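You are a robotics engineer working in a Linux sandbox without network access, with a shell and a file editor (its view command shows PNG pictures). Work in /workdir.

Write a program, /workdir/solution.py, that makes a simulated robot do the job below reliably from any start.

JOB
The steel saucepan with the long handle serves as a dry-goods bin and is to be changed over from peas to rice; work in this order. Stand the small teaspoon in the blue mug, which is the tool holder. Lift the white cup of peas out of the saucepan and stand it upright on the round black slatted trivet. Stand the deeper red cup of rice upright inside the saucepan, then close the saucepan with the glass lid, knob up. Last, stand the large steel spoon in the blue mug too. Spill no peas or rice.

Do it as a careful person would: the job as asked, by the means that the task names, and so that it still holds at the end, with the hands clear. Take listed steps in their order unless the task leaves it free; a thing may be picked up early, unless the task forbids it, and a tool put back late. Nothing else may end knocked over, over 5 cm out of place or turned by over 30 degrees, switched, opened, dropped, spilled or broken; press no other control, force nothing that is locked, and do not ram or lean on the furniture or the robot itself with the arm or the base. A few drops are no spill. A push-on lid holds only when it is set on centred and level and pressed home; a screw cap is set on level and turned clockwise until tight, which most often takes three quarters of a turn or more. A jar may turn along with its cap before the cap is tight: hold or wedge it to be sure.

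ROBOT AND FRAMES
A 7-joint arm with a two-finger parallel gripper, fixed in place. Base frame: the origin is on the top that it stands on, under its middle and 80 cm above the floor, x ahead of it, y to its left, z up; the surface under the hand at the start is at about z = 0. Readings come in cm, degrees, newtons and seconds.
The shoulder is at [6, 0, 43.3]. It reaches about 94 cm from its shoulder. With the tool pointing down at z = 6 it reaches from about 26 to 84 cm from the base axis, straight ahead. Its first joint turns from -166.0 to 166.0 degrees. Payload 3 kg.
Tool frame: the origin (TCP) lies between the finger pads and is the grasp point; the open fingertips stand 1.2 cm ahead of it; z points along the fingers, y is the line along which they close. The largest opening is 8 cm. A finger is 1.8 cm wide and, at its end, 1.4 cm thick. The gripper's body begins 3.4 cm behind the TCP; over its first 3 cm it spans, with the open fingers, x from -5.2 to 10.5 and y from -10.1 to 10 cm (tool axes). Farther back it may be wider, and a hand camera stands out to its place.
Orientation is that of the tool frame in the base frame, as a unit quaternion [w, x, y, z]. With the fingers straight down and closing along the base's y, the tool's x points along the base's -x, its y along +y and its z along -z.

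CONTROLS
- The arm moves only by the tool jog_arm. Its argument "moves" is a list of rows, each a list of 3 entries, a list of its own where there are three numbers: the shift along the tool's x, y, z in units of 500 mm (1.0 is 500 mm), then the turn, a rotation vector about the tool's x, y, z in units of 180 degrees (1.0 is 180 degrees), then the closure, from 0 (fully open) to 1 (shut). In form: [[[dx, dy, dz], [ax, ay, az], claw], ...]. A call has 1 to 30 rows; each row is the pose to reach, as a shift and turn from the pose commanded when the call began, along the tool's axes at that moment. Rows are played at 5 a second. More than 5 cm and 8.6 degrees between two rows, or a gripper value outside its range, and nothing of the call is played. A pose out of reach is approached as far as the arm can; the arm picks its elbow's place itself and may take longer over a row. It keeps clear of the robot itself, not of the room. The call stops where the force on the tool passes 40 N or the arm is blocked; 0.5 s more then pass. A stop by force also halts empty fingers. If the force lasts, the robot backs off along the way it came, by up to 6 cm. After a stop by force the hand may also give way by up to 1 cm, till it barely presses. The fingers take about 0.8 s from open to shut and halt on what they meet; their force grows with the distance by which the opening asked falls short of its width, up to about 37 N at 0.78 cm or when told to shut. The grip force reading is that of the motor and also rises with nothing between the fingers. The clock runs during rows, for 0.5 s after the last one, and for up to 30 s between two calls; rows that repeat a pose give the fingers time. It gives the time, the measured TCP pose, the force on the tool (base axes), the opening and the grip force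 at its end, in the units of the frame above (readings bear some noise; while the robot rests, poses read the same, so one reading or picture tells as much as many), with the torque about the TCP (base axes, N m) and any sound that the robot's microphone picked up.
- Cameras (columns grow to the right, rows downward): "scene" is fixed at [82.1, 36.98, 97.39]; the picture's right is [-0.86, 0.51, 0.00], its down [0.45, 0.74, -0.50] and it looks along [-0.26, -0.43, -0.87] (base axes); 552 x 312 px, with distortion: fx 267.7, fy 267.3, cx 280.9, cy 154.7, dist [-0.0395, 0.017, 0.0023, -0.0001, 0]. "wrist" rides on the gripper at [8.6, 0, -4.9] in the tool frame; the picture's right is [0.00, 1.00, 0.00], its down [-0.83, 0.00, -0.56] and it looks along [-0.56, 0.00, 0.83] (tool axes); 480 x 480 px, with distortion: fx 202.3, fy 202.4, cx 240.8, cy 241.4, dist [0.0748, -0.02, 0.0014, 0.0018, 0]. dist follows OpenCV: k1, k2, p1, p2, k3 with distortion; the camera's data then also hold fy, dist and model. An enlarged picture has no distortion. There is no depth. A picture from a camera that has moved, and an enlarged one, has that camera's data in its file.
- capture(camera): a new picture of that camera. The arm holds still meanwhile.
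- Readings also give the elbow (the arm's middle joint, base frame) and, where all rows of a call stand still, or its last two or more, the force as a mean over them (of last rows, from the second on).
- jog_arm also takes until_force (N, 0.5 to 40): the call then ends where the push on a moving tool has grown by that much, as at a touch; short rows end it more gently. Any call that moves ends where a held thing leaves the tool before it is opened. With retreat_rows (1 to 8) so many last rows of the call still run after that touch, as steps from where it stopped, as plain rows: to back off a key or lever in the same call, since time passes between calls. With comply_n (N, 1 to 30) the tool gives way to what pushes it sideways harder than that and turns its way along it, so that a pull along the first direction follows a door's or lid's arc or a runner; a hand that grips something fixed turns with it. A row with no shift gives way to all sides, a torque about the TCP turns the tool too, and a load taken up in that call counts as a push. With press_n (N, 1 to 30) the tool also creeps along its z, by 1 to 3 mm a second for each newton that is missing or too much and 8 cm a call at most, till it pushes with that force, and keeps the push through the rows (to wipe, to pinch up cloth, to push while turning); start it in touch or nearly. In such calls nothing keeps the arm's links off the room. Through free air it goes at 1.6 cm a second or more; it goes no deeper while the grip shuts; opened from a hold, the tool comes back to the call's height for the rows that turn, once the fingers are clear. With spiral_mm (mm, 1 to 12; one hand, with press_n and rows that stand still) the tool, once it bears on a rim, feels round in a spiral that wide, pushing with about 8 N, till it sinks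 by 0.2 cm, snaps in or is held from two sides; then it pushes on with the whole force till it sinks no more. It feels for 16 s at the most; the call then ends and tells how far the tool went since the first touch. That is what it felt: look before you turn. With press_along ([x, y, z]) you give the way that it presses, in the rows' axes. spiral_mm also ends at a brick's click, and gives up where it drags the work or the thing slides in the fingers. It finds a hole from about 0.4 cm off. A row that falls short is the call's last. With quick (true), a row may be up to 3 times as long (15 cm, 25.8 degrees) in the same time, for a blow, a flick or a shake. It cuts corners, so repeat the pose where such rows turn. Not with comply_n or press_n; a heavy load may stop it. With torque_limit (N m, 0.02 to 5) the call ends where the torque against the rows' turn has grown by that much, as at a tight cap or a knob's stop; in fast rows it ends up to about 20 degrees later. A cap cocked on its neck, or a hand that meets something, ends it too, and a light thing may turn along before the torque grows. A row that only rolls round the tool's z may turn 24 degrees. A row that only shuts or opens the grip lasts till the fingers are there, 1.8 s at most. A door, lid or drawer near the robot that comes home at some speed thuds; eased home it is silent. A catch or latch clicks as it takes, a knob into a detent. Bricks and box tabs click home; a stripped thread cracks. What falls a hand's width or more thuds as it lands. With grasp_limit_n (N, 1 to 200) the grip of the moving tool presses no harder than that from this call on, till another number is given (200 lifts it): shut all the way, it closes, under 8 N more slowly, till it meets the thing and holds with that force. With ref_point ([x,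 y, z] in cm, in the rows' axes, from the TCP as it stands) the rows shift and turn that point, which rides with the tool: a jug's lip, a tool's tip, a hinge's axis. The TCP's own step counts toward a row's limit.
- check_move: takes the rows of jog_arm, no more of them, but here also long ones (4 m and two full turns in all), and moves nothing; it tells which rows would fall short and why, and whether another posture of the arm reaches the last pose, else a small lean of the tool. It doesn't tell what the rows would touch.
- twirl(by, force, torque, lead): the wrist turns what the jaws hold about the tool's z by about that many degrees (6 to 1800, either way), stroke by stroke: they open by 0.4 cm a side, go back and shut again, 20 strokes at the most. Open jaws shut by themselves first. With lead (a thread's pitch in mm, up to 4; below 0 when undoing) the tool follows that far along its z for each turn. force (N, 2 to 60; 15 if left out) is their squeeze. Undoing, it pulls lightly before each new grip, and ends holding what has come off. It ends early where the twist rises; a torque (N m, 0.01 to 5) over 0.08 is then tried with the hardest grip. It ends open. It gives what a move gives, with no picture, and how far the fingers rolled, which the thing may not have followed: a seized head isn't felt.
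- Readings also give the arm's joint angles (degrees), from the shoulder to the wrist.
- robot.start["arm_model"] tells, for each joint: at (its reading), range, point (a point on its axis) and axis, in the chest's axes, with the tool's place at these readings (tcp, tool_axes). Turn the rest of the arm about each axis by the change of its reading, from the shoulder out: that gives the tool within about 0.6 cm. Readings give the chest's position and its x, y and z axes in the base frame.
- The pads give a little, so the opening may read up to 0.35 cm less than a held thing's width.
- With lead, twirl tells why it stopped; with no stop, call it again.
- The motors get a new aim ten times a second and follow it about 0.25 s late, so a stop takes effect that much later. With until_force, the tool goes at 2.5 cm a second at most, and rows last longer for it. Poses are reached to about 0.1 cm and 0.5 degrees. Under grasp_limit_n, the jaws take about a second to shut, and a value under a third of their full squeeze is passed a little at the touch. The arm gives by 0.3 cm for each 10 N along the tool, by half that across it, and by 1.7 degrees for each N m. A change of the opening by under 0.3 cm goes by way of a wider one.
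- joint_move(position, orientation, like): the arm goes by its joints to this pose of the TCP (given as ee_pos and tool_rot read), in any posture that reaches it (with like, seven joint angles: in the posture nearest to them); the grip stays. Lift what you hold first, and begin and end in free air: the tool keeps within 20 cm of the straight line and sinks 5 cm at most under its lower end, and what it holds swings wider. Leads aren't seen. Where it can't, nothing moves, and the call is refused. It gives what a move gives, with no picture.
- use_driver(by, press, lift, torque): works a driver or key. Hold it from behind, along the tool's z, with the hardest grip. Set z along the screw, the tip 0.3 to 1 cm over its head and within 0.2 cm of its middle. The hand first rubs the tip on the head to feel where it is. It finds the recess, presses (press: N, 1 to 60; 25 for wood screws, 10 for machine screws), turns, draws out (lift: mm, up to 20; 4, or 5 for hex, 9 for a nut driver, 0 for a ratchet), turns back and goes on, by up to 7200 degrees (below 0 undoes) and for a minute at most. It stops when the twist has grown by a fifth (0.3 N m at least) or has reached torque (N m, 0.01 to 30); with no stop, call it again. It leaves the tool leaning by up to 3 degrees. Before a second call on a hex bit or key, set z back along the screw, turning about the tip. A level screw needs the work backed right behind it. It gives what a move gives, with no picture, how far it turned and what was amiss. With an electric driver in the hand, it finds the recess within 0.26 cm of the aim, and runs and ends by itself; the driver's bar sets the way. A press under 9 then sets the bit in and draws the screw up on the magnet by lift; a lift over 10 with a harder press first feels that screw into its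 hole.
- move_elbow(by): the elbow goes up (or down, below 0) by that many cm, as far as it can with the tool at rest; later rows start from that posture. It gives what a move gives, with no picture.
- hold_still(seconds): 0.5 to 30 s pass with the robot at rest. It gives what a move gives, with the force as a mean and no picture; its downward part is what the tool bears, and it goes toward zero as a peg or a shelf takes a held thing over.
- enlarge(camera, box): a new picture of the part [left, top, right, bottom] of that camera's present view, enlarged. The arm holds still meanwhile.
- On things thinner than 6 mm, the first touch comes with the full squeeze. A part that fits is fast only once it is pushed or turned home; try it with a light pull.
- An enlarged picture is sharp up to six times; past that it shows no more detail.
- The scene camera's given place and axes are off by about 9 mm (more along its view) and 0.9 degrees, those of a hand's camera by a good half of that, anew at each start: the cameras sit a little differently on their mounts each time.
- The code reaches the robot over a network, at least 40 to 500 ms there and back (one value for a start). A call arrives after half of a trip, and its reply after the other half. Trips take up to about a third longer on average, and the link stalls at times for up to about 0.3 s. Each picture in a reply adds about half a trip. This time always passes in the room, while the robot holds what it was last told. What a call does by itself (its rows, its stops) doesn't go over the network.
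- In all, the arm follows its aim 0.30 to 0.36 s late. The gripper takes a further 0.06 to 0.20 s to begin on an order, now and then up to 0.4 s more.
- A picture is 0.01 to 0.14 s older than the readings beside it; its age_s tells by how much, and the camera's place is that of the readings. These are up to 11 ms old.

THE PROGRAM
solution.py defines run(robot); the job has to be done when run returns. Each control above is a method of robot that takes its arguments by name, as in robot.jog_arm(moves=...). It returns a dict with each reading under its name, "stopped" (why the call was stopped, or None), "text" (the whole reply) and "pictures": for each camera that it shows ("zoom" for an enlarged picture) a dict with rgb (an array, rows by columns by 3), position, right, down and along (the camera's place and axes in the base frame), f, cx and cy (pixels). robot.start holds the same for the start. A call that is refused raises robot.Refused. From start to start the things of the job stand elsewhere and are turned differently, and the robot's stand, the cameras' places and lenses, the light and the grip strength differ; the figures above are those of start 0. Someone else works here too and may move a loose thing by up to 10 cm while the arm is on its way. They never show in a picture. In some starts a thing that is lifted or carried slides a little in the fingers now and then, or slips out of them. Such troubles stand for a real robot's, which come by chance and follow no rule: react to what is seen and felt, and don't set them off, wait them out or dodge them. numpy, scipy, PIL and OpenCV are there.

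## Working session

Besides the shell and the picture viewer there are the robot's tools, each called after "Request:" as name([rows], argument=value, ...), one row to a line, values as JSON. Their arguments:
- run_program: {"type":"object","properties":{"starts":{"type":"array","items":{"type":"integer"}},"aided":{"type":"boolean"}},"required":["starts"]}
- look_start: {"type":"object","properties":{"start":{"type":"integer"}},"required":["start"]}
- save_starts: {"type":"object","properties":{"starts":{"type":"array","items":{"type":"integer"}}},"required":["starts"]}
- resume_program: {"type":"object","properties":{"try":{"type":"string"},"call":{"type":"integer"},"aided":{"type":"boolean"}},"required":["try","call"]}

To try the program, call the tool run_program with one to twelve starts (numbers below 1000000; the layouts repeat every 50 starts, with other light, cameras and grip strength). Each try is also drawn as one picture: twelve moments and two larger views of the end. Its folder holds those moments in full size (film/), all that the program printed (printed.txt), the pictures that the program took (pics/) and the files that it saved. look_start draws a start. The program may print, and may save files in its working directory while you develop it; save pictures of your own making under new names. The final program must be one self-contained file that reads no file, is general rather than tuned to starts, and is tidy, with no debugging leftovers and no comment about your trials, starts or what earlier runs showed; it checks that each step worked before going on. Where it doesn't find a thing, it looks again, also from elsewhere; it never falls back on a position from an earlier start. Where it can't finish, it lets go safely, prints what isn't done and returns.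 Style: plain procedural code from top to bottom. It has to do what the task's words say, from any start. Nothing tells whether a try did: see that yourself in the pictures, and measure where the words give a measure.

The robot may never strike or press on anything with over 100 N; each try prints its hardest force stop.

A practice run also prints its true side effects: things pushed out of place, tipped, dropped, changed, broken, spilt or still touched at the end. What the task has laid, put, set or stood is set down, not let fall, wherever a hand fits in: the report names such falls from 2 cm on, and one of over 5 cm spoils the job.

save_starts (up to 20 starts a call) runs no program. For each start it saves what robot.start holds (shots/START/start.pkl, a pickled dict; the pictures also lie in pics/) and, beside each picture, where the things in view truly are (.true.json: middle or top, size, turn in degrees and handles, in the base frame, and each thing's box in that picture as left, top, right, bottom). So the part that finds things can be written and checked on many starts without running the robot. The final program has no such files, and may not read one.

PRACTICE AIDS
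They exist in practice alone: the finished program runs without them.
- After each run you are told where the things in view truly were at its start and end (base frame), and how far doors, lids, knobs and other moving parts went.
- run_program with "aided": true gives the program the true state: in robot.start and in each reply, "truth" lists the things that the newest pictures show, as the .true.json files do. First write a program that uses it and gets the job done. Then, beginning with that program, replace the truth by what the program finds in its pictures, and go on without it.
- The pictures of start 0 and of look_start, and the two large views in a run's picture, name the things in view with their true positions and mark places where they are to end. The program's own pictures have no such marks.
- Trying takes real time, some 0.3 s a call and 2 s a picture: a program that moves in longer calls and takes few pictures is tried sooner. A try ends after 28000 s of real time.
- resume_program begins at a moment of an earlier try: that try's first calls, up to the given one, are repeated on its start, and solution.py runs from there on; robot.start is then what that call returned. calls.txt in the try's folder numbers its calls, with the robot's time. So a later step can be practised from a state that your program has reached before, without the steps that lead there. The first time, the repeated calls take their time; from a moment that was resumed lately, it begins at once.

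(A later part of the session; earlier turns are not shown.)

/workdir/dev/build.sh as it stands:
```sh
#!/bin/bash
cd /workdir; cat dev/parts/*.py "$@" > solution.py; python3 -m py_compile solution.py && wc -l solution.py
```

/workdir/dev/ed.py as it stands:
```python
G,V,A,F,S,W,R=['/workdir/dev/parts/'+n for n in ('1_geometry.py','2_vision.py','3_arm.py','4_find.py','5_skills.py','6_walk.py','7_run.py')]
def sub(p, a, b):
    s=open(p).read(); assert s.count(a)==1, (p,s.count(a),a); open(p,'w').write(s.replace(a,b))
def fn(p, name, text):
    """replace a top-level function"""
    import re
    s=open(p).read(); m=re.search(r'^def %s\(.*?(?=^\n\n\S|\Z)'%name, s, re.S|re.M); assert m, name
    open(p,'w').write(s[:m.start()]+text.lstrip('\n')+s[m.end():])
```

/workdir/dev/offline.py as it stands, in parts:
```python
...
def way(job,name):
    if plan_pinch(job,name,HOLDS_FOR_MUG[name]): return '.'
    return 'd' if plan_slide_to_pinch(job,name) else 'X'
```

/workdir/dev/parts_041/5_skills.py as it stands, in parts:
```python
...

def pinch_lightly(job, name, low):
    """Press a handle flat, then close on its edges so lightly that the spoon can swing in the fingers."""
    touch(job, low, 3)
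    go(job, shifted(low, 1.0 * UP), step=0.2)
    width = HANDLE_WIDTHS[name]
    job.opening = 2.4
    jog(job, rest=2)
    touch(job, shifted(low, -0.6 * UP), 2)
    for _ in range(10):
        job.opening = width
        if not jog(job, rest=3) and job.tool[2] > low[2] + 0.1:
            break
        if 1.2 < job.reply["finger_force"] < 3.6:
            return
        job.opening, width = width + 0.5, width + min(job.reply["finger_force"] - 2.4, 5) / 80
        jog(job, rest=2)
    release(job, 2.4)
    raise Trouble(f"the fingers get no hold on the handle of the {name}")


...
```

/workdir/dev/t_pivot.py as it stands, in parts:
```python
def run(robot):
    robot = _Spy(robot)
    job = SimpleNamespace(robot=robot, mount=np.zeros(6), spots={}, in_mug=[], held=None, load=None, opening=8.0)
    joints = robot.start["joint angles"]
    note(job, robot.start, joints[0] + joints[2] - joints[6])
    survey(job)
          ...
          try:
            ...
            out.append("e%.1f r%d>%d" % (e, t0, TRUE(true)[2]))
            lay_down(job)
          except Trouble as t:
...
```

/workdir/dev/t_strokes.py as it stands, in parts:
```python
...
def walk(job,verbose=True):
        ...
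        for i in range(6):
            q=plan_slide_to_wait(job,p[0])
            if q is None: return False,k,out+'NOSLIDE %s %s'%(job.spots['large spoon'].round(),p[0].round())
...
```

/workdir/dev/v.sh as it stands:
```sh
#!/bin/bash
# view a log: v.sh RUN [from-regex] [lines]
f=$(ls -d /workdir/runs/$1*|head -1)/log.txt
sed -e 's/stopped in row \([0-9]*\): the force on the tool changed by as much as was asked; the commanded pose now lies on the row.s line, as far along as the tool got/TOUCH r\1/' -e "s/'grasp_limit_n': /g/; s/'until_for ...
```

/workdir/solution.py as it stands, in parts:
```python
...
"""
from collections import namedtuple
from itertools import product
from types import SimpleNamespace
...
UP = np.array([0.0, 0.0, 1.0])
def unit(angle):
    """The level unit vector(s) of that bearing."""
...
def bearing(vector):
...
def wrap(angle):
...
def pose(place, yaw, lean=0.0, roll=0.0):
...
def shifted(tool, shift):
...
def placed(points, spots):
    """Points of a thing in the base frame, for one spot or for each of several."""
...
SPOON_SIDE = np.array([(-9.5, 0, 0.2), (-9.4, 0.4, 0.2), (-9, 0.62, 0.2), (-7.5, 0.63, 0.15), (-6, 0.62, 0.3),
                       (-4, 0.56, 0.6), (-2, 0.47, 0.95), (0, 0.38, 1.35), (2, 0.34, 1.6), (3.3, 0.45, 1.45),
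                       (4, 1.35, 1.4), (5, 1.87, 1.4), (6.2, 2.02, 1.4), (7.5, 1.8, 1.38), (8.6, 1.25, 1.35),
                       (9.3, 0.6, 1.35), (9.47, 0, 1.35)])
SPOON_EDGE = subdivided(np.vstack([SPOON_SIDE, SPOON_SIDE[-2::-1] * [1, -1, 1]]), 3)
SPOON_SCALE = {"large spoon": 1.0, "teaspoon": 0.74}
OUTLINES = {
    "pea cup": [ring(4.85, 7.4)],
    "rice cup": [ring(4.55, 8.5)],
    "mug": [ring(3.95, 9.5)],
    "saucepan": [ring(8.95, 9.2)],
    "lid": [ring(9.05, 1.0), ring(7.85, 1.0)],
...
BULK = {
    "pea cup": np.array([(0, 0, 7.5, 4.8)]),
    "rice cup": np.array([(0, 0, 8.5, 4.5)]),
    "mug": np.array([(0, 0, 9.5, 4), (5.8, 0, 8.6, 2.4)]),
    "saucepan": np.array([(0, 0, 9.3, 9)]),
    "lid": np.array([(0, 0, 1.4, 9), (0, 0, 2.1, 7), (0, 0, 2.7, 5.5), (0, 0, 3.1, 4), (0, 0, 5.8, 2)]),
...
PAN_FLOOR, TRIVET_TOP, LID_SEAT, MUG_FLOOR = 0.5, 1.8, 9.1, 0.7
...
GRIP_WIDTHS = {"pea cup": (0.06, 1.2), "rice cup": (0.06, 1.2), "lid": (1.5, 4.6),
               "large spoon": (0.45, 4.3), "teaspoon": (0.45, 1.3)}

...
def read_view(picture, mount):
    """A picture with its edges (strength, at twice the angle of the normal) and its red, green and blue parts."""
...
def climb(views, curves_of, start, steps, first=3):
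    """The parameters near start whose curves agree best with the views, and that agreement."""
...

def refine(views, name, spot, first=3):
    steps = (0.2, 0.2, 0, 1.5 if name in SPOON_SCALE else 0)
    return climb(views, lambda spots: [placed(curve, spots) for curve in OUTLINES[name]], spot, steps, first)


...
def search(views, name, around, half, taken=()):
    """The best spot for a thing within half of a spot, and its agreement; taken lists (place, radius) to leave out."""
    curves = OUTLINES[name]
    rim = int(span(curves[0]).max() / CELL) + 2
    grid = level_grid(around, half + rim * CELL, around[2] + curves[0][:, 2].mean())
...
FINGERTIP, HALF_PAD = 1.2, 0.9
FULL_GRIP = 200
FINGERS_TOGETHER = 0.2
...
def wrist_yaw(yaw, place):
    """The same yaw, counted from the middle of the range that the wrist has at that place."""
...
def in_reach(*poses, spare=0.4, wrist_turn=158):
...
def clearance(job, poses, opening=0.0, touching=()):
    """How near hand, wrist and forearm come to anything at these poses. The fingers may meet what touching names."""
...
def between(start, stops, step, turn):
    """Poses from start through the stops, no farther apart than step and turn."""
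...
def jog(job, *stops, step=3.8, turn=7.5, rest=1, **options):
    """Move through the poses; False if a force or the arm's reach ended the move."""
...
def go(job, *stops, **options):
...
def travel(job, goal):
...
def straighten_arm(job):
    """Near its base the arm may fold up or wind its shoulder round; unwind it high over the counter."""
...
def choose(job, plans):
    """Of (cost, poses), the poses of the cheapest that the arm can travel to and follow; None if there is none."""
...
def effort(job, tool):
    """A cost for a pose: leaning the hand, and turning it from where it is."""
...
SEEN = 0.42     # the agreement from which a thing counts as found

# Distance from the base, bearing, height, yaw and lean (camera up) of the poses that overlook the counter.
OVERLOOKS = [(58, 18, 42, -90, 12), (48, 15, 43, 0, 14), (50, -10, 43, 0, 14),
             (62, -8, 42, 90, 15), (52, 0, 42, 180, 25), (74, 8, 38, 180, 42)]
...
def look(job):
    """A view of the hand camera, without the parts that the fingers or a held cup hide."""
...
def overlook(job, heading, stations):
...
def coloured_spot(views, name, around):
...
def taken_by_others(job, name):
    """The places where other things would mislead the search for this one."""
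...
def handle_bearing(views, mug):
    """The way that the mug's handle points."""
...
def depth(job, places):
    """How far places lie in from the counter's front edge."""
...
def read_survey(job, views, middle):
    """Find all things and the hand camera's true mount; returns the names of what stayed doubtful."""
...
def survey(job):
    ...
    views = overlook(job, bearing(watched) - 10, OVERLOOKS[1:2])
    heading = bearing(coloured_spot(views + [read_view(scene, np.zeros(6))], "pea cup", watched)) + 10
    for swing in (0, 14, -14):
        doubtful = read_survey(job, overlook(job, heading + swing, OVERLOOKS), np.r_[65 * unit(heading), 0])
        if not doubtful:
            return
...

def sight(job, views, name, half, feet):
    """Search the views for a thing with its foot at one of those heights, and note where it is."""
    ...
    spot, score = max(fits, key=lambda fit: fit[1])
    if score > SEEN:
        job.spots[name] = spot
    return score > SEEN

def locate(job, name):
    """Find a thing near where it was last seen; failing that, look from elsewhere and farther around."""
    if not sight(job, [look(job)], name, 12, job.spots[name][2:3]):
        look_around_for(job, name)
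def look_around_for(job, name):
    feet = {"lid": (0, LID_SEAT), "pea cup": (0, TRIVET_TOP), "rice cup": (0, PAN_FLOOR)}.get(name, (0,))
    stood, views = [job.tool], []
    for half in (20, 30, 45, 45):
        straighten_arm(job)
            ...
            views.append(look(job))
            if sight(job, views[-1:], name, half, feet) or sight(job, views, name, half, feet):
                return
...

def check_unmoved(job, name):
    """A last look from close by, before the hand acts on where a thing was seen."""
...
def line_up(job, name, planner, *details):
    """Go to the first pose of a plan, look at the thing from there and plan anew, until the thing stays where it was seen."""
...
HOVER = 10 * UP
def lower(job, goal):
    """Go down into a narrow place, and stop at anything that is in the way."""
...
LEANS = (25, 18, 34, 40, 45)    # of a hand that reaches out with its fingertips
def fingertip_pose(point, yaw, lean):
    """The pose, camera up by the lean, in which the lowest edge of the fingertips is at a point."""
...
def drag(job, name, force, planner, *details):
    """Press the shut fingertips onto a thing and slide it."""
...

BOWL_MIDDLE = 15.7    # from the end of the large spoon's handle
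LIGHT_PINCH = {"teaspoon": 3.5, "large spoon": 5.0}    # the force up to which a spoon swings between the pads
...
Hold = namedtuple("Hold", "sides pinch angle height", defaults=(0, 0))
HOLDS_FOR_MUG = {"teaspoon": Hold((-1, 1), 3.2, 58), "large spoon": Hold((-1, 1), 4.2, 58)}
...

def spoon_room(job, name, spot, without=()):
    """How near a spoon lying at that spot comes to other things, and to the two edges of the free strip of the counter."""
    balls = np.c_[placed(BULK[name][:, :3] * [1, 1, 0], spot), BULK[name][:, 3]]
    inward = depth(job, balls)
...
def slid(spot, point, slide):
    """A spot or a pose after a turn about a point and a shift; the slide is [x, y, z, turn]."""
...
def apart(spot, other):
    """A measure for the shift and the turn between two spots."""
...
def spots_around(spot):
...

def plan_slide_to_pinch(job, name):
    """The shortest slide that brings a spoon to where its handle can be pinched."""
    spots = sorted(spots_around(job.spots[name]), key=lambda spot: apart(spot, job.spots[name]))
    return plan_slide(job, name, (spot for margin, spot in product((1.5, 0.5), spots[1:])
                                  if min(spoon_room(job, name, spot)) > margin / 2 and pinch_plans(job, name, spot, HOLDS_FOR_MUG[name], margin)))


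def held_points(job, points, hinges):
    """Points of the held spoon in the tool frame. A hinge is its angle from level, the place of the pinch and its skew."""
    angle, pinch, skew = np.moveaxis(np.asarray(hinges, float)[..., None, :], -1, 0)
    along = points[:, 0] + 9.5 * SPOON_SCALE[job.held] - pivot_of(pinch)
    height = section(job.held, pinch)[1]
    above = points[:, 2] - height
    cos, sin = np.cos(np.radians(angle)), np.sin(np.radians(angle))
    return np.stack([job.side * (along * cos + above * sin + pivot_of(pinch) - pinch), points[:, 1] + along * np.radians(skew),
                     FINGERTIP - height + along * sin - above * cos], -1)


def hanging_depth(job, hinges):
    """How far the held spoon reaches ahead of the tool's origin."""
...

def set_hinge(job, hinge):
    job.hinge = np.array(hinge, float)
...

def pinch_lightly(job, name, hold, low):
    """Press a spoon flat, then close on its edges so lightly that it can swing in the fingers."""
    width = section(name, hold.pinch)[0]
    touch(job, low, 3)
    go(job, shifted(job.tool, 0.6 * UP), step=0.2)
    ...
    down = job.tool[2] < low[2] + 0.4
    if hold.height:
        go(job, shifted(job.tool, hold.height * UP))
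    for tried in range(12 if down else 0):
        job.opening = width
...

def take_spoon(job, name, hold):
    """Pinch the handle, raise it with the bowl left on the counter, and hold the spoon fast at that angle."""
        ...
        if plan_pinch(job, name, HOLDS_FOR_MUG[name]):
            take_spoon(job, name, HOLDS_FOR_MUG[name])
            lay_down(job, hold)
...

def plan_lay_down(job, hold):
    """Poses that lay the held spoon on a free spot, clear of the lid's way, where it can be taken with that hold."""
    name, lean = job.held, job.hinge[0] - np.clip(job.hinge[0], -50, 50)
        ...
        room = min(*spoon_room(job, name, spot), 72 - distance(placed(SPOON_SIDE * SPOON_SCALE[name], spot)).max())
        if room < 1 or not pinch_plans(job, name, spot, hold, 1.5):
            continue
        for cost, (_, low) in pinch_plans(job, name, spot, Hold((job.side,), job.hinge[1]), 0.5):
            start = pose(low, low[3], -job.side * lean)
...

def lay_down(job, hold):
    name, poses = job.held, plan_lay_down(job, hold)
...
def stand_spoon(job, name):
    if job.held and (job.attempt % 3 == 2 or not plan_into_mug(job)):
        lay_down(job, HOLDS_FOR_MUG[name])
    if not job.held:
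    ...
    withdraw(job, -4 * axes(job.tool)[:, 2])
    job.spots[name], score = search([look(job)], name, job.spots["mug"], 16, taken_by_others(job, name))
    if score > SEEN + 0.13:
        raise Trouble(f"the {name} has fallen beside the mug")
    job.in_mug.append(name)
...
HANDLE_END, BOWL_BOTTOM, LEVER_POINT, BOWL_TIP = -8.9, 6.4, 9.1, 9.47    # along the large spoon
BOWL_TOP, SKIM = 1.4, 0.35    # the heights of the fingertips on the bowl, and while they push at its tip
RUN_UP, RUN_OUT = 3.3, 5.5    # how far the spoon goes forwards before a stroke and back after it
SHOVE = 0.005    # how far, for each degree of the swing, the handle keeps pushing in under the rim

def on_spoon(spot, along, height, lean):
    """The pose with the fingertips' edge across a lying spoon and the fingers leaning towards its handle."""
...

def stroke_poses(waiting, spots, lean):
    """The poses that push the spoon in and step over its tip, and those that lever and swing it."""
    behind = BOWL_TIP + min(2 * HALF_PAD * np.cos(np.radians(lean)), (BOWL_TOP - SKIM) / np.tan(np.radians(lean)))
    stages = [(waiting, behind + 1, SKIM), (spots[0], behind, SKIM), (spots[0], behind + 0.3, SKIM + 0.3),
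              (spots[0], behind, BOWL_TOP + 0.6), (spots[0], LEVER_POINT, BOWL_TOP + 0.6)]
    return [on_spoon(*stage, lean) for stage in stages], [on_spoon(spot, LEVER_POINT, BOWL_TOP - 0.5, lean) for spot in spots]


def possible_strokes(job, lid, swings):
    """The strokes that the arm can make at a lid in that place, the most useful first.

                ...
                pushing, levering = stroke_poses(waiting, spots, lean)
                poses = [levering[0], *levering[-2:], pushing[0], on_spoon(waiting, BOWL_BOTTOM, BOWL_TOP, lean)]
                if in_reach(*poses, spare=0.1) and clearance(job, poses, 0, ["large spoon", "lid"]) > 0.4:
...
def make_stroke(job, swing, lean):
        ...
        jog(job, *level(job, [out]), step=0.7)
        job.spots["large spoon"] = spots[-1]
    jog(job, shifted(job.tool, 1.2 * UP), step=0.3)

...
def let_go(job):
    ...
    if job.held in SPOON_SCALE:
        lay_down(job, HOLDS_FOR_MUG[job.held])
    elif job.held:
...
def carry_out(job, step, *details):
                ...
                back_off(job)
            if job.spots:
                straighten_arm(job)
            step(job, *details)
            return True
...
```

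```bash
cd /workdir; cp -r dev/parts dev/parts_062; python3 - <<'E'
import sys; sys.path.insert(0,'dev')
from ed import *
# face-down
sub(G,'''SPOON_SCALE = {"large spoon": 1.0, "teaspoon": 0.74}
''','''SPOON_SCALE = {"large spoon": 1.0, "teaspoon": 0.74}
FACE_DOWN = 1.86    # the height of the large spoon's foot when it has fallen on its face
TURNED_OVER = np.array([(1, 0, -0.06), (0, -1, 0), (0, 0, -1)])
''')
sub(G,'''"large spoon": (0.45, 4.3), "teaspoon": (0.45, 1.3)}''','''"large spoon": (0.45, 1.7), "teaspoon": (0.45, 1.3)}''')
sub(V,'''def refine(views, name, spot, first=3):
    steps = (0.2, 0.2, 0, 1.5 if name in SPOON_SCALE else 0)
    return climb(views, lambda spots: [placed(curve, spots) for curve in OUTLINES[name]], spot, steps, first)
''','''def outlines(name, foot):
    return [curve @ TURNED_OVER if name in SPOON_SCALE and foot else curve for curve in OUTLINES[name]]


def refine(views, name, spot, first=3):
    steps = (0.2, 0.2, 0, 1.5 if name in SPOON_SCALE else 0)
    return climb(views, lambda spots: [placed(curve, spots) for curve in outlines(name, spot[2])], spot, steps, first)
''')
sub(V,"    curves = OUTLINES[name]\n","    curves = outlines(name, around[2])\n")
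sub(F,'''    if not sight(job, [look(job)], name, 12, job.spots[name][2:3]):''','''    if not sight(job, [look(job)], name, 12, FEET[name] if name in SPOON_SCALE else job.spots[name][2:3]):''')
sub(F,'''    feet = {"lid": (0, LID_SEAT), "pea cup": (0, TRIVET_TOP), "rice cup": (0, PAN_FLOOR)}.get(name, (0,))
    stood, views = [job.tool], []
''','''    stood, views = [job.tool], []
''')
sub(F,"if sight(job, views[-1:], name, half, feet) or sight(job, views, name, half, feet):","if sight(job, views[-1:], name, half, FEET[name]) or sight(job, views, name, half, FEET[name]):")
sub(F,'''# Distance from the base, bearing''','''# The heights at which the foot of each thing may be.
FEET = {"pea cup": (0, PAN_FLOOR, TRIVET_TOP), "rice cup": (0, PAN_FLOOR), "lid": (0, LID_SEAT), "mug": (0,), "trivet": (0,),
        "saucepan": (0,), **{name: (0, FACE_DOWN * scale) for name, scale in SPOON_SCALE.items()}}

# Distance from the base, bearing''')
# review
sub(F,'''    heading = bearing(coloured_spot(views + [read_view(scene, np.zeros(6))], "pea cup", watched)) + 10
    for swing in (0, 14, -14):
        doubtful = read_survey(job, overlook(job, heading + swing, OVERLOOKS), np.r_[65 * unit(heading), 0])
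''','''    job.heading = bearing(coloured_spot(views + [read_view(scene, np.zeros(6))], "pea cup", watched)) + 10
    for swing in (0, 14, -14):
        doubtful = read_survey(job, overlook(job, job.heading + swing, OVERLOOKS), np.r_[65 * unit(job.heading), 0])
''')
sub(F,'''def check_unmoved(job, name):''','''def review(job):
    """Look at all things again, since any of them may have been moved into the way."""
    travel(job, pose(50 * unit(job.heading) + 43 * UP, job.heading))
    views = overlook(job, job.heading, OVERLOOKS[1:])
    for name, spot in list(job.spots.items()):
        sight(job, views, name, 12, spot[2:3])
    job.spots["mug"][3] = handle_bearing(views, job.spots["mug"])


def check_unmoved(job, name):''')
sub(R,'''            if job.spots:
                straighten_arm(job)
''','''            if step is not survey:
                straighten_arm(job)
                if job.attempt % 4 == 3 and not job.held:
                    review(job)
''')
# holds
s=open(S).read()
a=s.index('BOWL_MIDDLE = 15.7'); b=s.index('def spoon_room')
s=s[:a]+'''PINCH = {"teaspoon": 3.2, "large spoon": 4.2}    # how far from the end of its handle a spoon is pinched
LIGHT_PINCH = {"teaspoon": 3.5, "large spoon": 5.0}    # the force up to which it swings between the pads
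HINGE = 58    # the angle to which it is raised
PRESS_POINTS = np.array([(6.2, 0, 1.4), (-6.5, 0, 0.3), (-2, 0, 1.0), (8.9, 0, 1.2)])    # bowl, handle, neck and tip


def section(name, pinch):
    """The width of a lying spoon, and the height of its edges, at the rear of the pads, where they bear on it."""
    length, half, top = SPOON_SIDE.T * SPOON_SCALE[name]
    at = length[0] + pinch - HALF_PAD
    return 1.95 * np.interp(at, length, half), np.interp(at, length, top) - 0.1


def pinch_plans(job, name, spot, margin=0.0, sides=(-1, 1), pinch=None):
    """Plans to pinch the handle of a spoon at that spot, with the bowl on either side of the hand (1: the camera's)."""
    pinch = pinch or PINCH[name]
    place = placed(np.array([[pinch - 9.5 * SPOON_SCALE[name], 0, FINGERTIP - spot[2]]]), spot)[0]
    plans = []
    for rank, side in enumerate(sides):
        tool = pose(place, wrist_yaw(spot[3] + 90 + 90 * side, place))
        swung = [pose(place, tool[3] + way * 8 * margin) for way in (-1, 1)]
        if in_reach(*swung, spare=0.4 + margin) and depth(job, place) > 1.5 + margin:
            room = clearance(job, [tool], section(name, pinch)[0] + 1.2, [name])
            if room > 0.5 + margin / 2:
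                plans.append((rank - min(room, 3) / 2, [shifted(tool, HOVER), tool]))
    return plans


def plan_pinch(job, name):
    return choose(job, pinch_plans(job, name, job.spots[name]))


'''+s[b:]
open(S,'w').write(s)
sub(S,"balls = np.c_[placed(BULK[name][:, :3] * [1, 1, 0], spot), BULK[name][:, 3]]","balls = np.c_[placed(BULK[name][:, :3], spot) * [1, 1, 0], BULK[name][:, 3]]")
fn(S,'plan_slide','''
def ways_to_press(job, name, point):
    """The poses in which the fingertips can press on a lying spoon at that point."""
    tools = [fingertip_pose(point, wrist_yaw(job.spots[name][3] + yaw, point), lean)
             for yaw, lean in product(range(0, 360, 15), (0, -18, *LEANS)) if depth(job, point) > 0.8]
    return [tool for tool in tools if in_reach(tool, spare=0.2) and clearance(job, [tool], 0, [name]) > 0.4]


def slide_plans(job, name, starts, point, slide):
    """Plans for the hand to make a slide from any of those starts."""
    plans = []
    for start in starts:
        end = slid(start, point, slide)
        if in_reach(end, spare=0.2) and clearance(job, [end], 0, [name]) > 0.4:
            room = clearance(job, between(start, [end], 3, 15), 0, [name])
            askew = abs(np.sin(np.radians(start[3] - job.spots[name][3])))
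            if room > 0.4:
                plans.append((effort(job, start) + askew - min(room, 2), [shifted(start, HOVER), start, end]))
    return plans


def plan_slide(job, name, goals):
    """Poses that slide a spoon to the first of those spots that it can be slid to."""
    spot = job.spots[name]
    presses = PRESS_POINTS * SPOON_SCALE[name] - spot[2] * UP
    least = np.minimum(0.6, spoon_room(job, name, spot) - 0.2)
    starts = [ways_to_press(job, name, point) for point in placed(presses, spot)]
    if any(starts[:-1]):
        starts.pop()    # pressed at its tip a spoon rears up, so that is the last resort
    for goal in goals:
        for point, target, tools in zip(placed(presses, spot), placed(presses, goal), starts):
            slide = np.r_[target - point, wrap(goal[3] - spot[3])]
            way = (slid(spot, point, part * slide) for part in np.linspace(1, 0.1, 10))
            if tools and all(all(spoon_room(job, name, passed) > least) for passed in way):
                poses = choose(job, slide_plans(job, name, tools, point, slide))
                if poses:
                    return poses
    return None
''')
fn(S,'plan_slide_to_pinch','''
def plan_slide_to_pinch(job, name):
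    """The shortest slide that brings a spoon to where its handle can be pinched."""
    spots = sorted(spots_around(job.spots[name]), key=lambda spot: apart(spot, job.spots[name]))
    goals = (spot for margin, spot in product((1.5, 0.5), spots[1:])
             if min(spoon_room(job, name, spot)) > margin / 2 and pinch_plans(job, name, spot, margin))
    return plan_slide(job, name, goals)
''')
fn(S,'held_points','''
def held_points(job, points, hinges):
    """Points of the held spoon in the tool frame. A hinge is its angle from level, the place of the pinch and its skew."""
    angle, pinch, skew = np.moveaxis(np.asarray(hinges, float)[..., None, :], -1, 0)
    height, foot = section(job.held, pinch)[1], job.spots[job.held][2]
    along = points[:, 0] + 9.5 * SPOON_SCALE[job.held] - pinch + HALF_PAD
    above = (points[:, 2] - height) * (-1 if foot else 1)
    cos, sin = np.cos(np.radians(angle)), np.sin(np.radians(angle))
    return np.stack([job.side * (along * cos + above * sin - HALF_PAD), points[:, 1] + along * np.radians(skew),
                     FINGERTIP - height - foot / 2 + along * sin - above * cos], -1)
''')
sub(S,"def pinch_lightly(job, name, hold, low):","def pinch_lightly(job, name, low):")
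sub(S,"    width = section(name, hold.pinch)[0]\n","    width = section(name, PINCH[name])[0]\n")
sub(S,'''    if hold.height:
        go(job, shifted(job.tool, hold.height * UP))
''','''    if job.spots[name][2]:    # a spoon on its face has its handle in the air
        go(job, shifted(job.tool, job.spots[name][2] / 2 * UP))
''')
fn(S,'take_spoon','''
def take_spoon(job, name):
    """Pinch the handle, raise it with the bowl left on the counter, and hold the spoon fast at that angle."""
    for _ in range(4):
        if plan_pinch(job, name):
            break
        drag(job, name, 4, plan_slide_to_pinch, name)
    hover, low = line_up(job, name, plan_pinch, name)
    job.opening = FINGERS_TOGETHER
    go(job, hover, rest=3, grasp_limit_n=FULL_GRIP)
    lower(job, shifted(low, (1.2 + job.spots[name][2]) * UP))
    check_unmoved(job, name)
    pinch_lightly(job, name, low)
    job.held, job.side = name, 1 if abs(wrap(low[3] - job.spots[name][3])) > 90 else -1
    set_hinge(job, [HINGE, PINCH[name], 0])
    rise = held_points(job, OUTLINES[name][0], job.hinge)[:, 2].max() - FINGERTIP - job.spots[name][2] / 2
    go(job, shifted(job.tool, rise * UP), step=0.8, rest=3)
    job.opening = FINGERS_TOGETHER    # from so narrow an opening the gripper takes no notice of an order to shut
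    jog(job, rest=3)
    go(job, shifted(job.tool, 2 * UP))
''')
s=open(S).read()
a=s.index('def hanging_depth'); b=s.index('def set_hinge'); s=s[:a]+s[b:]
s=s.replace('def plan_lay_down(job, hold):','def plan_lay_down(job):').replace("on a free spot, clear of the lid's way, where it can be taken with that hold.","on a free spot, where it can be taken anew.")
s=s.replace("not pinch_plans(job, name, spot, hold, 1.5)","not pinch_plans(job, name, spot, 1.5)").replace("pinch_plans(job, name, spot, Hold((job.side,), job.hinge[1]), 0.5)","pinch_plans(job, name, spot, 0.5, [job.side], job.hinge[1])")
s=s.replace("def lay_down(job, hold):","def lay_down(job):").replace("plan_lay_down(job, hold)","plan_lay_down(job)").replace("lay_down(job, HOLDS_FOR_MUG[name])","lay_down(job)").replace("take_spoon(job, name, HOLDS_FOR_MUG[name])","take_spoon(job, name)")
s=s.replace('''    job.spots[name], score = search([look(job)], name, job.spots["mug"], 16, taken_by_others(job, name))
    if score > SEEN + 0.13:
''','''    job.spots[name] = job.spots["mug"]
    if sight(job, [look(job)], name, 16, FEET[name], SEEN + 0.13):
''')
open(S,'w').write(s)
sub(F,'''def sight(job, views, name, half, feet):''','''def sight(job, views, name, half, feet, least=SEEN):''')
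sub(F,'''    if score > SEEN:
        job.spots[name] = spot
    return score > SEEN''','''    if score > least:
        job.spots[name] = spot
    return score > least''')
sub(R,"lay_down(job, HOLDS_FOR_MUG[job.held])","lay_down(job)")
sub(G,"from collections import namedtuple\n","")
# walk
sub(W,'''SHOVE = 0.005 ''','''PUSH_LEAN = 26    # leaning more, the fingers would meet the tip with their ends and tilt the spoon
SHOVE = 0.005 ''')
fn(W,'stroke_poses','''
def stroke_poses(waiting, spots, lean):
    """The poses that push the spoon in and step over its tip, and those that lever and swing it."""
    push_lean = min(lean, PUSH_LEAN)
    behind = BOWL_TIP + 2 * HALF_PAD * np.cos(np.radians(push_lean))
    stages = [(behind, SKIM, push_lean), (behind + 0.3, SKIM + 0.3, push_lean), (behind, BOWL_TOP + 0.6, push_lean),
              (LEVER_POINT, BOWL_TOP + 0.6, lean)]
    pushing = [on_spoon(waiting, behind + 1, SKIM, push_lean)] + [on_spoon(spots[0], *stage) for stage in stages]
    return pushing, [on_spoon(spot, LEVER_POINT, BOWL_TOP - 0.5, lean) for spot in spots]
''')
sub(W,"poses = [levering[0], *levering[-2:], pushing[0], on_spoon(waiting, BOWL_BOTTOM, BOWL_TOP, lean)]","poses = [levering[0], *levering[-2:], *pushing[:2], on_spoon(waiting, BOWL_BOTTOM, BOWL_TOP, lean)]")
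sub(W,'''        job.spots["large spoon"] = spots[-1]
    jog(job, shifted(job.tool, 1.2 * UP), step=0.3)''','''        job.spots["large spoon"] = spots[-1]
    jog(job, shifted(job.tool, 1.5 * UP), step=0.3)''')
E
sed -i 's/plan_pinch(job,name,HOLDS_FOR_MUG\[name\])/plan_pinch(job,name)/' dev/offline.py
grep -n -E 'hold\b|Hold|HOLDS|pivot_of|hanging_depth' dev/parts/*; dev/build.sh dev/log.py; python3 -m pyflakes solution.py 2>&1 | head; timeout 500 python3 -W ignore dev/t_strokes.py 27 28 37 5 14 12
```

```text
dev/parts/5_skills.py:304:    raise Trouble(f"the fingers get no hold on the {name}")
dev/parts/5_skills.py:308:    """Pinch the handle, raise it with the bowl left on the counter, and hold the spoon fast at that angle."""
1367 solution.py
python3.13: No module named pyflakes
27 110.6 s-15[110.3 9] s+15[109.6 11] s-15[108.7 9] s+28[106.9 12] s-28[105.7 8] s+21[103.7 11] s+28[101.3 14] s-28[100.1 10] s+28[97.6 13] s-28[96.4 10] s+21[94.4 12] s-28[92.9 8] s+35[90.5 13] s-35[88.9 8] s+35[86.5 12] s-35[84.5 8]  | True 16 28 s
28 110.2 s-15[110.1 10] s+15[109.2 12] s-15[108.4 10] s+28[106.2 13] s-28[105.0 10] s+21[103.0 12] s+21[100.9 14] s-28[99.7 10] s+28[97.2 13] s-28[96.0 10] s-28[94.1 6] s+21[93.0 9] s-21[91.5 7] s+15[90.5 9] s-21[88.9 6] s+15[88.1 8] s-15[86.7 7] s+15[85.7 9] s-21[83.9 6]  | True 19 34 s
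37 110.8 ss-15[110.8 12] s-15[110.7 10] s-15[110.5 8] s+15[109.8 10] s+21[108.7 12] s-21[107.9 10] s+21[105.9 12] s+21[103.8 14] s-28[102.6 10] s+28[100.1 13] s-28[98.9 10] s+15[97.2 11] s-28[95.7 7] s+15[94.5 9] s-21[93.0 7] s+15[91.9 9] s-21[90.4 6] s+15[89.6 8] s-15[88.4 7] X [94.1  7.1] | False 19 35 s
5 109.3 ss-15[108.4 9] s+28[106.5 13] s-35[104.9 8] s+35[102.4 12] s-28[101.2 9] s+21[99.2 11] s+21[97.1 13] s-28[95.9 9] s+21[93.9 12] s+21[91.8 14] s-28[90.6 10] s+28[88.2 13] s-28[87.0 9] s+28[84.6 13]  | True 14 33 s
14 108.1 ss-21[106.8 8] s+35[104.3 12] s-28[103.1 9] s+21[101.1 11] s+21[99.0 13] s-28[97.8 9] s+21[95.8 12] s-28[94.3 8] s+35[91.9 12] s-35[90.3 8] s+35[87.9 12] s-35[85.9 8] s+35[83.5 12]  | True 13 33 s
12 105.5 sss+35[102.8 14] s-21[101.7 11] s+28[98.9 14] s-21[97.8 11] s+28[95.1 14] s-21[94.0 11] s+28[91.3 14] s-21[90.2 12] s+28[87.5 15] s-35[86.7 10] s+28[84.0 13]  | True 11 33 s
```

Request:
run_program(starts=[27,28], aided=true)

```text
start 27: the program ran to its end; ended at 711 s after 354 calls; force stops 0; side effects: none; picture: runs/063_start27/film.png
truly, at the start (base frame, cm): teaspoon middle [86.8, 5.8, 0.7], turned 171.0 degrees; mug middle [93.5, -19.2, 4.8], turned 3.0 degrees; cup of peas middle [77.0, -19.0, 4.3], turned 180.0 degrees; trivet middle [38.7, 2.1, 0.9], turned 62.0 degrees; cup of rice middle [62.1, -14.4, 4.3], turned 0.0 degrees; saucepan middle [77.0, -27.4, 4.9], turned -90.0 degrees; saucepan lid middle [116.6, 3.2, 2.9], turned 62.0 degrees; spoon middle [79.7, -0.1, 0.9], turned 180.0 degrees; skimmer middle [26.3, -38.5, 24.2], turned 149.0 degrees; aluminium pot middle [35.0, -41.5, 18.4], turned 180.0 degrees; quail egg middle [32.8, -46.3, 20.3], turned -171.0 degrees; quail egg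 middle [37.2, -40.8, 18.1], turned -32.0 degrees; quail egg middle [36.8, -45.9, 20.0], turned 25.0 degrees; quail egg middle [34.6, -44.6, 19.0], turned -111.0 degrees; quail egg middle [39.7, -42.7, 18.5], turned -31.0 degrees; quail egg middle [34.4, -41.9, 17.7], turned 29.0 degrees
truly, at the end (base frame, cm): teaspoon middle [89.9, -19.0, 7.7], turned -13.0 degrees; mug middle [93.5, -19.2, 4.8], turned 3.0 degrees; cup of peas middle [38.8, 2.2, 5.6], turned -164.0 degrees; trivet middle [38.7, 2.1, 0.9], turned 62.0 degrees; cup of rice middle [77.2, -19.0, 4.8], turned -150.0 degrees; saucepan middle [77.0, -27.4, 4.9], turned -90.0 degrees; saucepan lid middle [116.6, 3.2, 2.9], turned 62.0 degrees; spoon middle [97.9, 10.9, 1.0], turned 166.0 degrees; garlic bulb middle [108.0, -21.0, 4.4], turned -160.0 degrees
truly, parts that move: left burner knob turns from 0 (shut) to 160 (open) degrees: 0 at the start, 0 to 0 on the way, 0 at the end; right pot cupboard door turns from 0 (shut) to 108 (open) degrees: 0 at the start, 0 to 0 on the way, 0 at the end; left pot cupboard door turns from 0 (shut) to 108 (open) degrees: 0 at the start, 0 to 0 on the way, 0 at the end; top counter unit drawer slides from 0 (shut) to 475 (open) mm: 0 at the start, 0 to 0 on the way, 0 at the end; right burner knob turns from 0 (shut) to 160 (open) degrees: 0 at the start, 0 to 0 on the way, 0 at the end; second counter unit drawer slides from 0 (shut) to 475 (open) mm: 0 at the start, 0 to 0 on the way, 0 at the end
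Trouble: the teaspoon slipped out of the fingers.
Trouble: the teaspoon does not go down onto the mug's floor.
Trouble: the hand finds no way to the large spoon.
Trouble: the hand finds no way to the large spoon.
Trouble: the hand finds no way to the large spoon.
Trouble: the hand finds no way to the large spoon.
Trouble: the hand finds no way to the large spoon.
Trouble: the hand finds no way to the large spoon.
Trouble: the hand finds no way to the large spoon.
Trouble: the hand finds no way to the large spoon.
Trouble: the hand finds no way to the large spoon.
Trouble: the hand finds no way to the large spoon.
Trouble: the hand finds no way to the large spoon.
Trouble: the hand finds no way to the large spoon.
Trouble: the hand finds no way to the large spoon.
Trouble: the hand finds no way to the large spoon.
Not done: lid onto the saucepan, large spoon into the mug.

start 28: the program ran to its end; ended at 2277 s after 881 calls; force stops 0; side effects: none; picture: runs/063_start28/film.png
truly, at the start (base frame, cm): teaspoon middle [89.0, 3.0, 0.7], turned 180.0 degrees; mug middle [91.5, -10.7, 4.8], turned 85.0 degrees; cup of peas middle [77.0, -19.0, 4.3], turned 180.0 degrees; trivet middle [42.8, -7.1, 0.9], turned 7.0 degrees; cup of rice middle [61.1, -30.8, 4.3], turned -167.0 degrees; saucepan middle [77.0, -27.4, 4.9], turned -90.0 degrees; saucepan lid middle [116.2, 1.8, 2.9], turned 3.0 degrees; spoon middle [79.7, -0.1, 0.9], turned 180.0 degrees
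truly, at the end (base frame, cm): teaspoon middle [88.6, -12.1, 7.5], turned -8.0 degrees; mug middle [91.5, -10.7, 4.8], turned 85.0 degrees; cup of peas middle [42.9, -7.1, 5.6], turned 180.0 degrees; trivet middle [42.8, -7.1, 0.9], turned 7.0 degrees; cup of rice middle [77.0, -19.2, 4.8], turned -153.0 degrees; saucepan middle [77.0, -27.4, 4.9], turned -90.0 degrees; saucepan lid middle [77.1, -19.2, 12.0], turned -32.0 degrees; spoon middle [89.1, -12.0, 9.5], turned -7.0 degrees; garlic bulb middle [108.0, -21.0, 4.4], turned -160.0 degrees; mortar middle [95.0, -38.0, 4.3], turned 180.0 degrees; carrot middle [118.0, -31.0, 3.4], turned -172.0 degrees; wooden board middle [118.0, -25.0, 0.9], turned -178.0 degrees
truly, parts that move: left burner knob turns from 0 (shut) to 160 (open) degrees: 0 at the start, 0 to 0 on the way, 0 at the end; right pot cupboard door turns from 0 (shut) to 108 (open) degrees: 0 at the start, 0 to 0 on the way, 0 at the end; top counter unit drawer slides from 0 (shut) to 475 (open) mm: 0 at the start, 0 to 0 on the way, 0 at the end; second counter unit drawer slides from 0 (shut) to 475 (open) mm: 0 at the start, 0 to 0 on the way, 0 at the end; left pot cupboard door turns from 0 (shut) to 108 (open) degrees: 0 at the start, 0 to 0 on the way, 0 at the end
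Trouble: the teaspoon slipped out of the fingers.
Trouble: something is in the hand's way.
```

```bash
cd /workdir; dev/w.sh 063_start28 063_start27; dev/v.sh 063_start27 plan_stroke 50 230 | grep -v -E 'plan_slide|move_elbow'
```

```text
== /workdir/runs/063_start28
   !171 drag<walk_lid {p4} [89.77,3.83,2.36] F [-0.4,-1.2,4.1] w 0.15 OOR spoon([95.7,2.4,0.9],166.0,2)
dr2 err L-0.1+0.1 S-0.0+0.1+0 (15,-15,-15,1,45 >116.,4.,0.] | r8.98  t0/2 r8.98 t0/2 r8.91 h0 => 116.1,3.5 d110.2
dr1 err L-0.1+0.0 S-0.1+0.1+1 (25,-15,-15,0,45 >115.3,5.5,0.] | r9.21  t0/2 r9.21 t0/1 r9.07 h0 => 115.4,5.2 d109.5
dr1 err L-0.0+0.0 S-0.0+0.1+0 (-40,21,0,-22,40 >114.1,2.5,0.] | r8.85  t0/2 r8.63 t0/3 r8.88 h-20 => 114.2,2.8 d108.2
dr2 err L-0.0+0.0 S-0.1-0.0+1 (35,-28,-21,6,34 >112.8,6.5,0.] | r8.89  t0/2 r8.89 t0/2 r8.93 h5 => 113.3,5.7 d107.5
dr1 err L-0.1+0.0 S-0.1+0.1+0 (-50,35,6,-28,34 >110.9,1.3,0.] | r9.02  t0/3 r9.02 t0/3 r9.39 h-24 => 111.8,2.1 d105.8
dr1 err L-0.0+0.1 S-0.1-0.0+1 (-60,21,0,-18,34 >109.6,0.2,0.] | r8.98  t0/2 r8.98 t0/3 r9.11 h-14 => 110.0,0.7 d104.0
dr1 err L-0.0+0.1 S-0.1+0.0-0 (35,-28,-24,2,25 >108.6,4.5,0.] | r9.01  t0/2 r9.01 t0/1 r8.99 h0 => 108.9,3.8 d103.0
dr1 err L-0.1+0.1 S-0.1+0.1-0 (-55,28,3,-23,25 >106.5,0.7,0.] | r9.17  t0/2 r9.17 t0/3 r9.13 h-21 => 106.7,1.0 d100.7
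dr1 err L-0.0+0.1 S-0.0+0.1+0 (35,-28,-21,6,34 >105.3,4.8,0.] | r9.07  t0/1 r9.07 t0/2 r8.77 h1 => 105.4,3.9 d99.5
dr2 err L-0.1+0.0 S+0.0+0.0+0 (-55,28,3,-23,25 >102.9,0.7,0.] | r8.97  t0/1 r8.97 t0/3 r8.96 h-18 => 103.2,1.0 d97.2
dr1 err L-0.1+0.1 S-0.1+0.0+0 (35,-28,-21,6,25 >101.8,4.9,0.] | r8.99  t0/2 r8.99 t1/2 r8.89 h1 => 101.7,4.2 d95.8
dr1 err L+0.0+0.0 S-0.0+0.0+1 (45,-28,-15,10,25 >99.6,7.5,0.] | r8.89  t0/2 r8.89 t1/3 r8.90 h14 => 100.0,7.4 d94.3
dr1 err L-0.1+0.0 S-0.0+0.1-0 (-35,21,3,-19,25 >99.,4.6,0.] | r8.98  t1/3 r8.98 t2/4 r8.96 h-14 => 98.9,4.7 d93.0
dr1 err L-0.1+0.0 S-0.0+0.1+0 (45,-21,-12,7,25 >97.1,7.2,0.] | r9.07  t0/1 r9.07 t1/3 r9.01 h6 => 97.1,6.7 d91.3
dr1 err L-0.0+0.0 S-0.0+0.1+0 (-45,15,12,0,25 >96.,4.9,0.] | r8.92  t0/2 r8.92 t0/2 r9.19 h5 => 96.1,5.0 d90.2
dr1 err L-0.1+0.0 S-0.1+0.0+0 (45,-21,-9,10,25 >94.3,7.4,0.] | r9.13  t0/3 r9.06 t2/3 r9.07 h14 => 94.5,7.2 d88.8
dr1 err L-0.0+0.1 S-0.1+0.1+0 (-40,15,0,-15,25 >93.5,5.3,0.] | r8.99  t1/3 r9.01 t2/4 r8.88 h-8 => 93.5,5.6 d87.7
dr1 err L+0.0+0.0 S-0.1+0.0-0 (50,-15,-6,7,25 >92.,7.2,0.] | r9.18  t0/2 r9.18 t1/3 r9.12 h9 => 92.2,7.0 d86.5
dr1 err L-0.1+0.1 S-0.1+0.1+1 (-40,15,0,-15,25 >91.1,5.1,0.] | r8.97  t1/4 r8.97 t1/4 r8.81 h-11 => 91.1,5.1 d85.3
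== /workdir/runs/063_start27
 * plan_stroke (20,-15,-15,1,40,array([116.2, 5.3, 0. ])) 0.6s
217 travel<line_up [74.27,-1.64,20.4] F [0.0,-0.2,-0.9] w 7.98 
218 travel<line_up [73.91,-0.43,13.0] F [0.1,0.0,0.9] w 7.98 
 * search ('large spoon',[79.71,0.04,0.0,180.2],0.63) 1.3s
 * search ('large spoon',[79.05,0.04,1.86,177.93],0.46) 1.3s
222 travel<line_up [73.36,0.07,12.92] F [-0.3,0.2,-0.2] w 7.98 
224 drag<walk_lid {g200} [73.44,0.01,12.88] F [0.2,-0.1,0.4] w 0.28 
225 lower<drag {u5} [73.35,0.22,4.53] F [0.0,0.1,0.3] w 0.28 
 * search ('large spoon',[79.61,-0.03,0.0,180.2],0.74) 1.3s
227 touch<drag {u2} [73.4,-0.14,2.27] F [0.4,0.5,0.9] w 0.05 TOUCH r17 
228 drag<walk_lid {p4} [73.39,-0.1,2.26] F [-1.5,0.0,4.5] w 0.06 
229 drag<walk_lid {p4} [84.71,2.73,2.25] F [-1.4,-0.2,3.4] w 0.07 spoon([91.0,1.8,0.9],171.0,1)
230 drag<walk_lid {p4} [90.46,4.19,2.27] F [-2.1,0.1,5.1] w 0.07 spoon([96.7,2.7,0.9],166.0,1)
231 withdraw<drag [90.4,4.16,4.96] F [-0.6,0.3,-0.8] w 0.07 spoon([96.6,2.7,3.6],166.0,1)
232 withdraw<drag [90.45,4.08,12.96] F [-0.1,-0.2,0.1] w 7.99 spoon([97.9,10.9,1.0],166.0,177)
 * search ('large spoon',[98.76,10.61,0.0,171.2],0.54) 1.4s
 * search ('large spoon',[97.68,10.91,1.86,165.75],0.64) 1.4s
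235 travel<look_around_for [87.63,18.89,31.23] F [-0.8,-0.1,-0.8] w 7.99 
 * search ('large spoon',[97.88,11.13,0.0,163.43],0.5) 1.9s
 * search ('large spoon',[97.81,11.13,1.86,165.7],0.6) 1.9s
238 back_off {g200} [87.65,18.83,31.24] F [-0.3,0.3,-0.8] w 7.99 
 * plan_lid_drag None 0.0s
 * plan_knob_grasp None 0.0s
 * plan_stroke (20,-15,-15,1,40,array([116.2, 5.3, 0. ])) 0.7s
240 travel<look_around_for [85.96,-3.02,31.4] F [-0.7,0.2,0.2] w 7.99 
241 travel<look_around_for [85.79,-3.83,27.64] F [0.3,0.0,0.3] w 7.99 
 * search ('large spoon',[94.81,10.61,0.0,181.25],0.35) 2.0s
 * search ('large spoon',[97.91,11.06,1.86,164.75],0.44) 1.9s
244 back_off [85.87,-3.99,33.51] F [0.1,1.2,0.4] w 7.99 
245 back_off {g200} [85.87,-3.97,33.5] F [-0.1,0.1,0.1] w 7.99 
 * plan_lid_drag None 0.0s
 * plan_knob_grasp None 0.0s
 * plan_stroke (20,-15,-15,1,40,array([116.2, 5.3, 0. ])) 0.6s
247 travel<look_around_for [87.04,13.66,33.69] F [-0.4,-0.1,-0.1] w 7.99 
248 travel<look_around_for [88.3,19.07,31.4] F [-0.5,-0.6,-0.4] w 7.99 
```

```bash
cd /workdir; for r in 063_start27 063_start28; do echo == $r; dev/v.sh $r read_survey 140 200 | grep -v -E 'plan_|move_elbow|search' | grep -E -B7 -A3 'take_spoon.*w 0\.[0-3]|line_up.*w 0\.[0-3].*teaspoon' | sed -E 's/ F \[[^]]*\]//' | head -36; done; cat runs/062_start2[78]/printed.txt | sort | uniq -c
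```

```text
== 063_start27
 * read_survey ([],[-0.59,0.37,0.01,-0.24,0.0,-0.13],[77.9,13.8,0.0,89.5]) 20.3s
17 travel<line_up [82.5,6.44,12.0] w 7.99 
21 travel<line_up [82.15,6.49,12.29] w 7.99 
22 drag<take_spoon {g200} [82.14,6.5,12.24] w 0.29 
23 lower<drag {u5} [82.22,6.66,3.9] w 0.29 teaspoon([94.1,9.7,0.7],163.0,13)
25 touch<drag {u2} [81.99,6.43,1.24] w 0.29 TOUCH r19 
26 drag<take_spoon {p4} [82.01,6.43,1.23] w 0.21 
27 drag<take_spoon {p4} [72.09,7.81,1.24] w 0.22 
28 withdraw<drag [72.19,7.61,4.04] w 0.22 
29 withdraw<drag [72.04,7.68,12.2] w 7.99 
32 travel<look_around_for [80.05,6.31,31.99] w 7.99 
36 travel<line_up [89.82,11.26,12.24] w 7.99 
40 travel<line_up [89.86,10.84,12.48] w 7.99 
41 drag<take_spoon {g200} [89.63,10.98,12.55] w 0.2 
42 lower<drag {u5} [89.56,11.03,4.23] w 0.2 
44 touch<drag {u2} [89.75,10.97,2.57] w 0.2 TOUCH r14 teaspoon([94.2,9.8,0.7],164.0,3)
45 drag<take_spoon {p4} [89.81,10.99,2.51] w 0.2 teaspoon([94.3,9.8,0.9],164.0,3)
46 drag<take_spoon {p4} [78.19,9.7,2.52] w 0.2 teaspoon([82.6,8.6,1.0],164.0,4)
47 drag<take_spoon {p4} [71.84,8.95,2.53] w 0.2 teaspoon([76.3,7.8,1.0],164.0,4)
48 withdraw<drag [71.77,8.9,5.39] w 0.2 teaspoon([76.3,7.8,0.7],164.0,0)
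49 withdraw<drag [71.65,9.07,13.5] w 7.94 
53 travel<line_up [80.15,6.95,11.13] w 7.94 
57 travel<line_up [79.88,6.78,11.2] w 7.94 
58 take_spoon<stand_spoon {g200} [79.84,6.79,11.18] w 0.24 
59 lower<take_spoon {u5} [79.95,6.78,2.41] w 0.24 
61 touch<pinch_lightly {u3} [79.85,6.75,1.86] w 0.24 TOUCH r7 teaspoon([76.3,7.8,0.7],164.0,3)
62 pinch_lightly<take_spoon [79.83,6.76,2.47] w 0.24 teaspoon([76.3,7.8,0.7],164.0,0)
63 pinch_lightly<take_spoon [79.83,6.76,2.47] w 2.14 
64 touch<pinch_lightly {u2} [79.87,6.61,1.25] w 2.14 TOUCH r10 
65 pinch_lightly<take_spoon [79.87,6.61,1.25] w 0.85 f0.5 teaspoon([76.3,7.7,0.7],163.0,5)
--
69 pinch_lightly<take_spoon [79.88,6.61,1.26] w 0.83 f3.2 
70 take_spoon<stand_spoon [79.94,6.82,10.54] w 0.69 stopped in row 15: the held thing left the tool; the commanded pose is now the measured one teaspoon([79.1,6.7,0.7],163.0,13)
71 back_off [79.92,6.73,16.54] w 0.69 
72 back_off {g200} [79.83,6.68,22.36] w 8.0 
75 travel<line_up [79.7,6.98,11.42] w 8.0 
== 063_start28
 * read_survey ([],[0.06,-0.05,-1.09,-0.53,0.23,-0.34],[79.7,13.9,0.0,89.6]) 20.3s
17 travel<line_up [84.91,3.24,12.31] w 7.99 
21 travel<line_up [84.82,2.9,12.5] w 7.99 
22 drag<take_spoon {g200} [84.88,2.94,12.5] w 0.11 
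23 lower<drag {u5} [84.95,3.01,4.07] w 0.11 
25 touch<drag {u2} [84.85,2.83,2.41] w 0.15 TOUCH r13 
26 drag<take_spoon {p4} [84.91,2.83,2.41] w 0.13 
27 drag<take_spoon {p4} [73.94,6.24,2.4] w 0.09 teaspoon([78.1,6.4,1.0],180.0,3)
28 drag<take_spoon {p4} [72.68,6.53,2.37] w 0.09 teaspoon([76.8,6.7,1.0],-180.0,3)
29 withdraw<drag [72.57,6.57,5.13] w 0.14 teaspoon([76.8,6.8,0.7],-180.0,0)
30 withdraw<drag [72.51,6.46,13.13] w 7.98 
34 travel<line_up [80.62,6.99,10.99] w 7.98 
38 travel<line_up [80.59,6.83,11.31] w 7.98 
39 take_spoon<stand_spoon {g200} [80.66,6.83,11.3] w 0.16 
40 lower<take_spoon {u5} [80.52,7.0,2.36] w 0.16 
42 touch<pinch_lightly {u3} [80.63,6.86,1.86] w 0.16 TOUCH r6 teaspoon([76.8,6.8,0.7],-180.0,2)
43 pinch_lightly<take_spoon [80.6,6.85,2.46] w 0.16 teaspoon([76.8,6.8,0.7],-180.0,5)
44 pinch_lightly<take_spoon [80.6,6.85,2.45] w 2.07 
45 touch<pinch_lightly {u2} [80.61,6.88,1.24] w 2.07 TOUCH r11 
46 pinch_lightly<take_spoon [80.61,6.87,1.24] w 0.92 
--
52 pinch_lightly<take_spoon [80.64,6.84,1.24] w 0.82 f3.9 
53 take_spoon<stand_spoon [80.62,6.87,1.3] w 0.82 f3.6 stopped in row 2: the held thing left the tool; the commanded pose is now the measured one 
54 back_off [80.63,6.89,7.26] w 0.83 f4.1 teaspoon([77.3,6.8,3.9],-179.0,35)
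55 back_off {g200} [80.6,7.01,13.26] w 8.01 teaspoon([78.7,6.6,0.7],-180.0,13)
58 travel<line_up [80.62,6.71,11.08] w 8.01 
62 travel<line_up [82.52,6.69,11.2] w 8.01 
65 travel<line_up [82.41,6.71,11.31] w 8.01 
66 take_spoon<stand_spoon {g200} [82.37,6.69,11.15] w 0.27 
67 lower<take_spoon {u5} [82.54,6.64,2.42] w 0.27 
69 touch<pinch_lightly {u3} [82.42,6.74,1.86] w 0.29 TOUCH r8 teaspoon([78.6,6.7,0.7],-180.0,3)
70 pinch_lightly<take_spoon [82.41,6.74,2.39] w 0.3 teaspoon([78.6,6.8,0.7],-180.0,5)
71 pinch_lightly<take_spoon [82.41,6.75,2.38] w 2.09 
72 touch<pinch_lightly {u2} [82.41,6.74,1.24] w 2.1 TOUCH r11 
73 pinch_lightly<take_spoon [82.4,6.75,1.24] w 0.93 
      2 Not done: lid onto the saucepan, large spoon into the mug.
     28 Trouble: the hand finds no way to the large spoon.
      1 Trouble: the hand finds no way to the mug.
```

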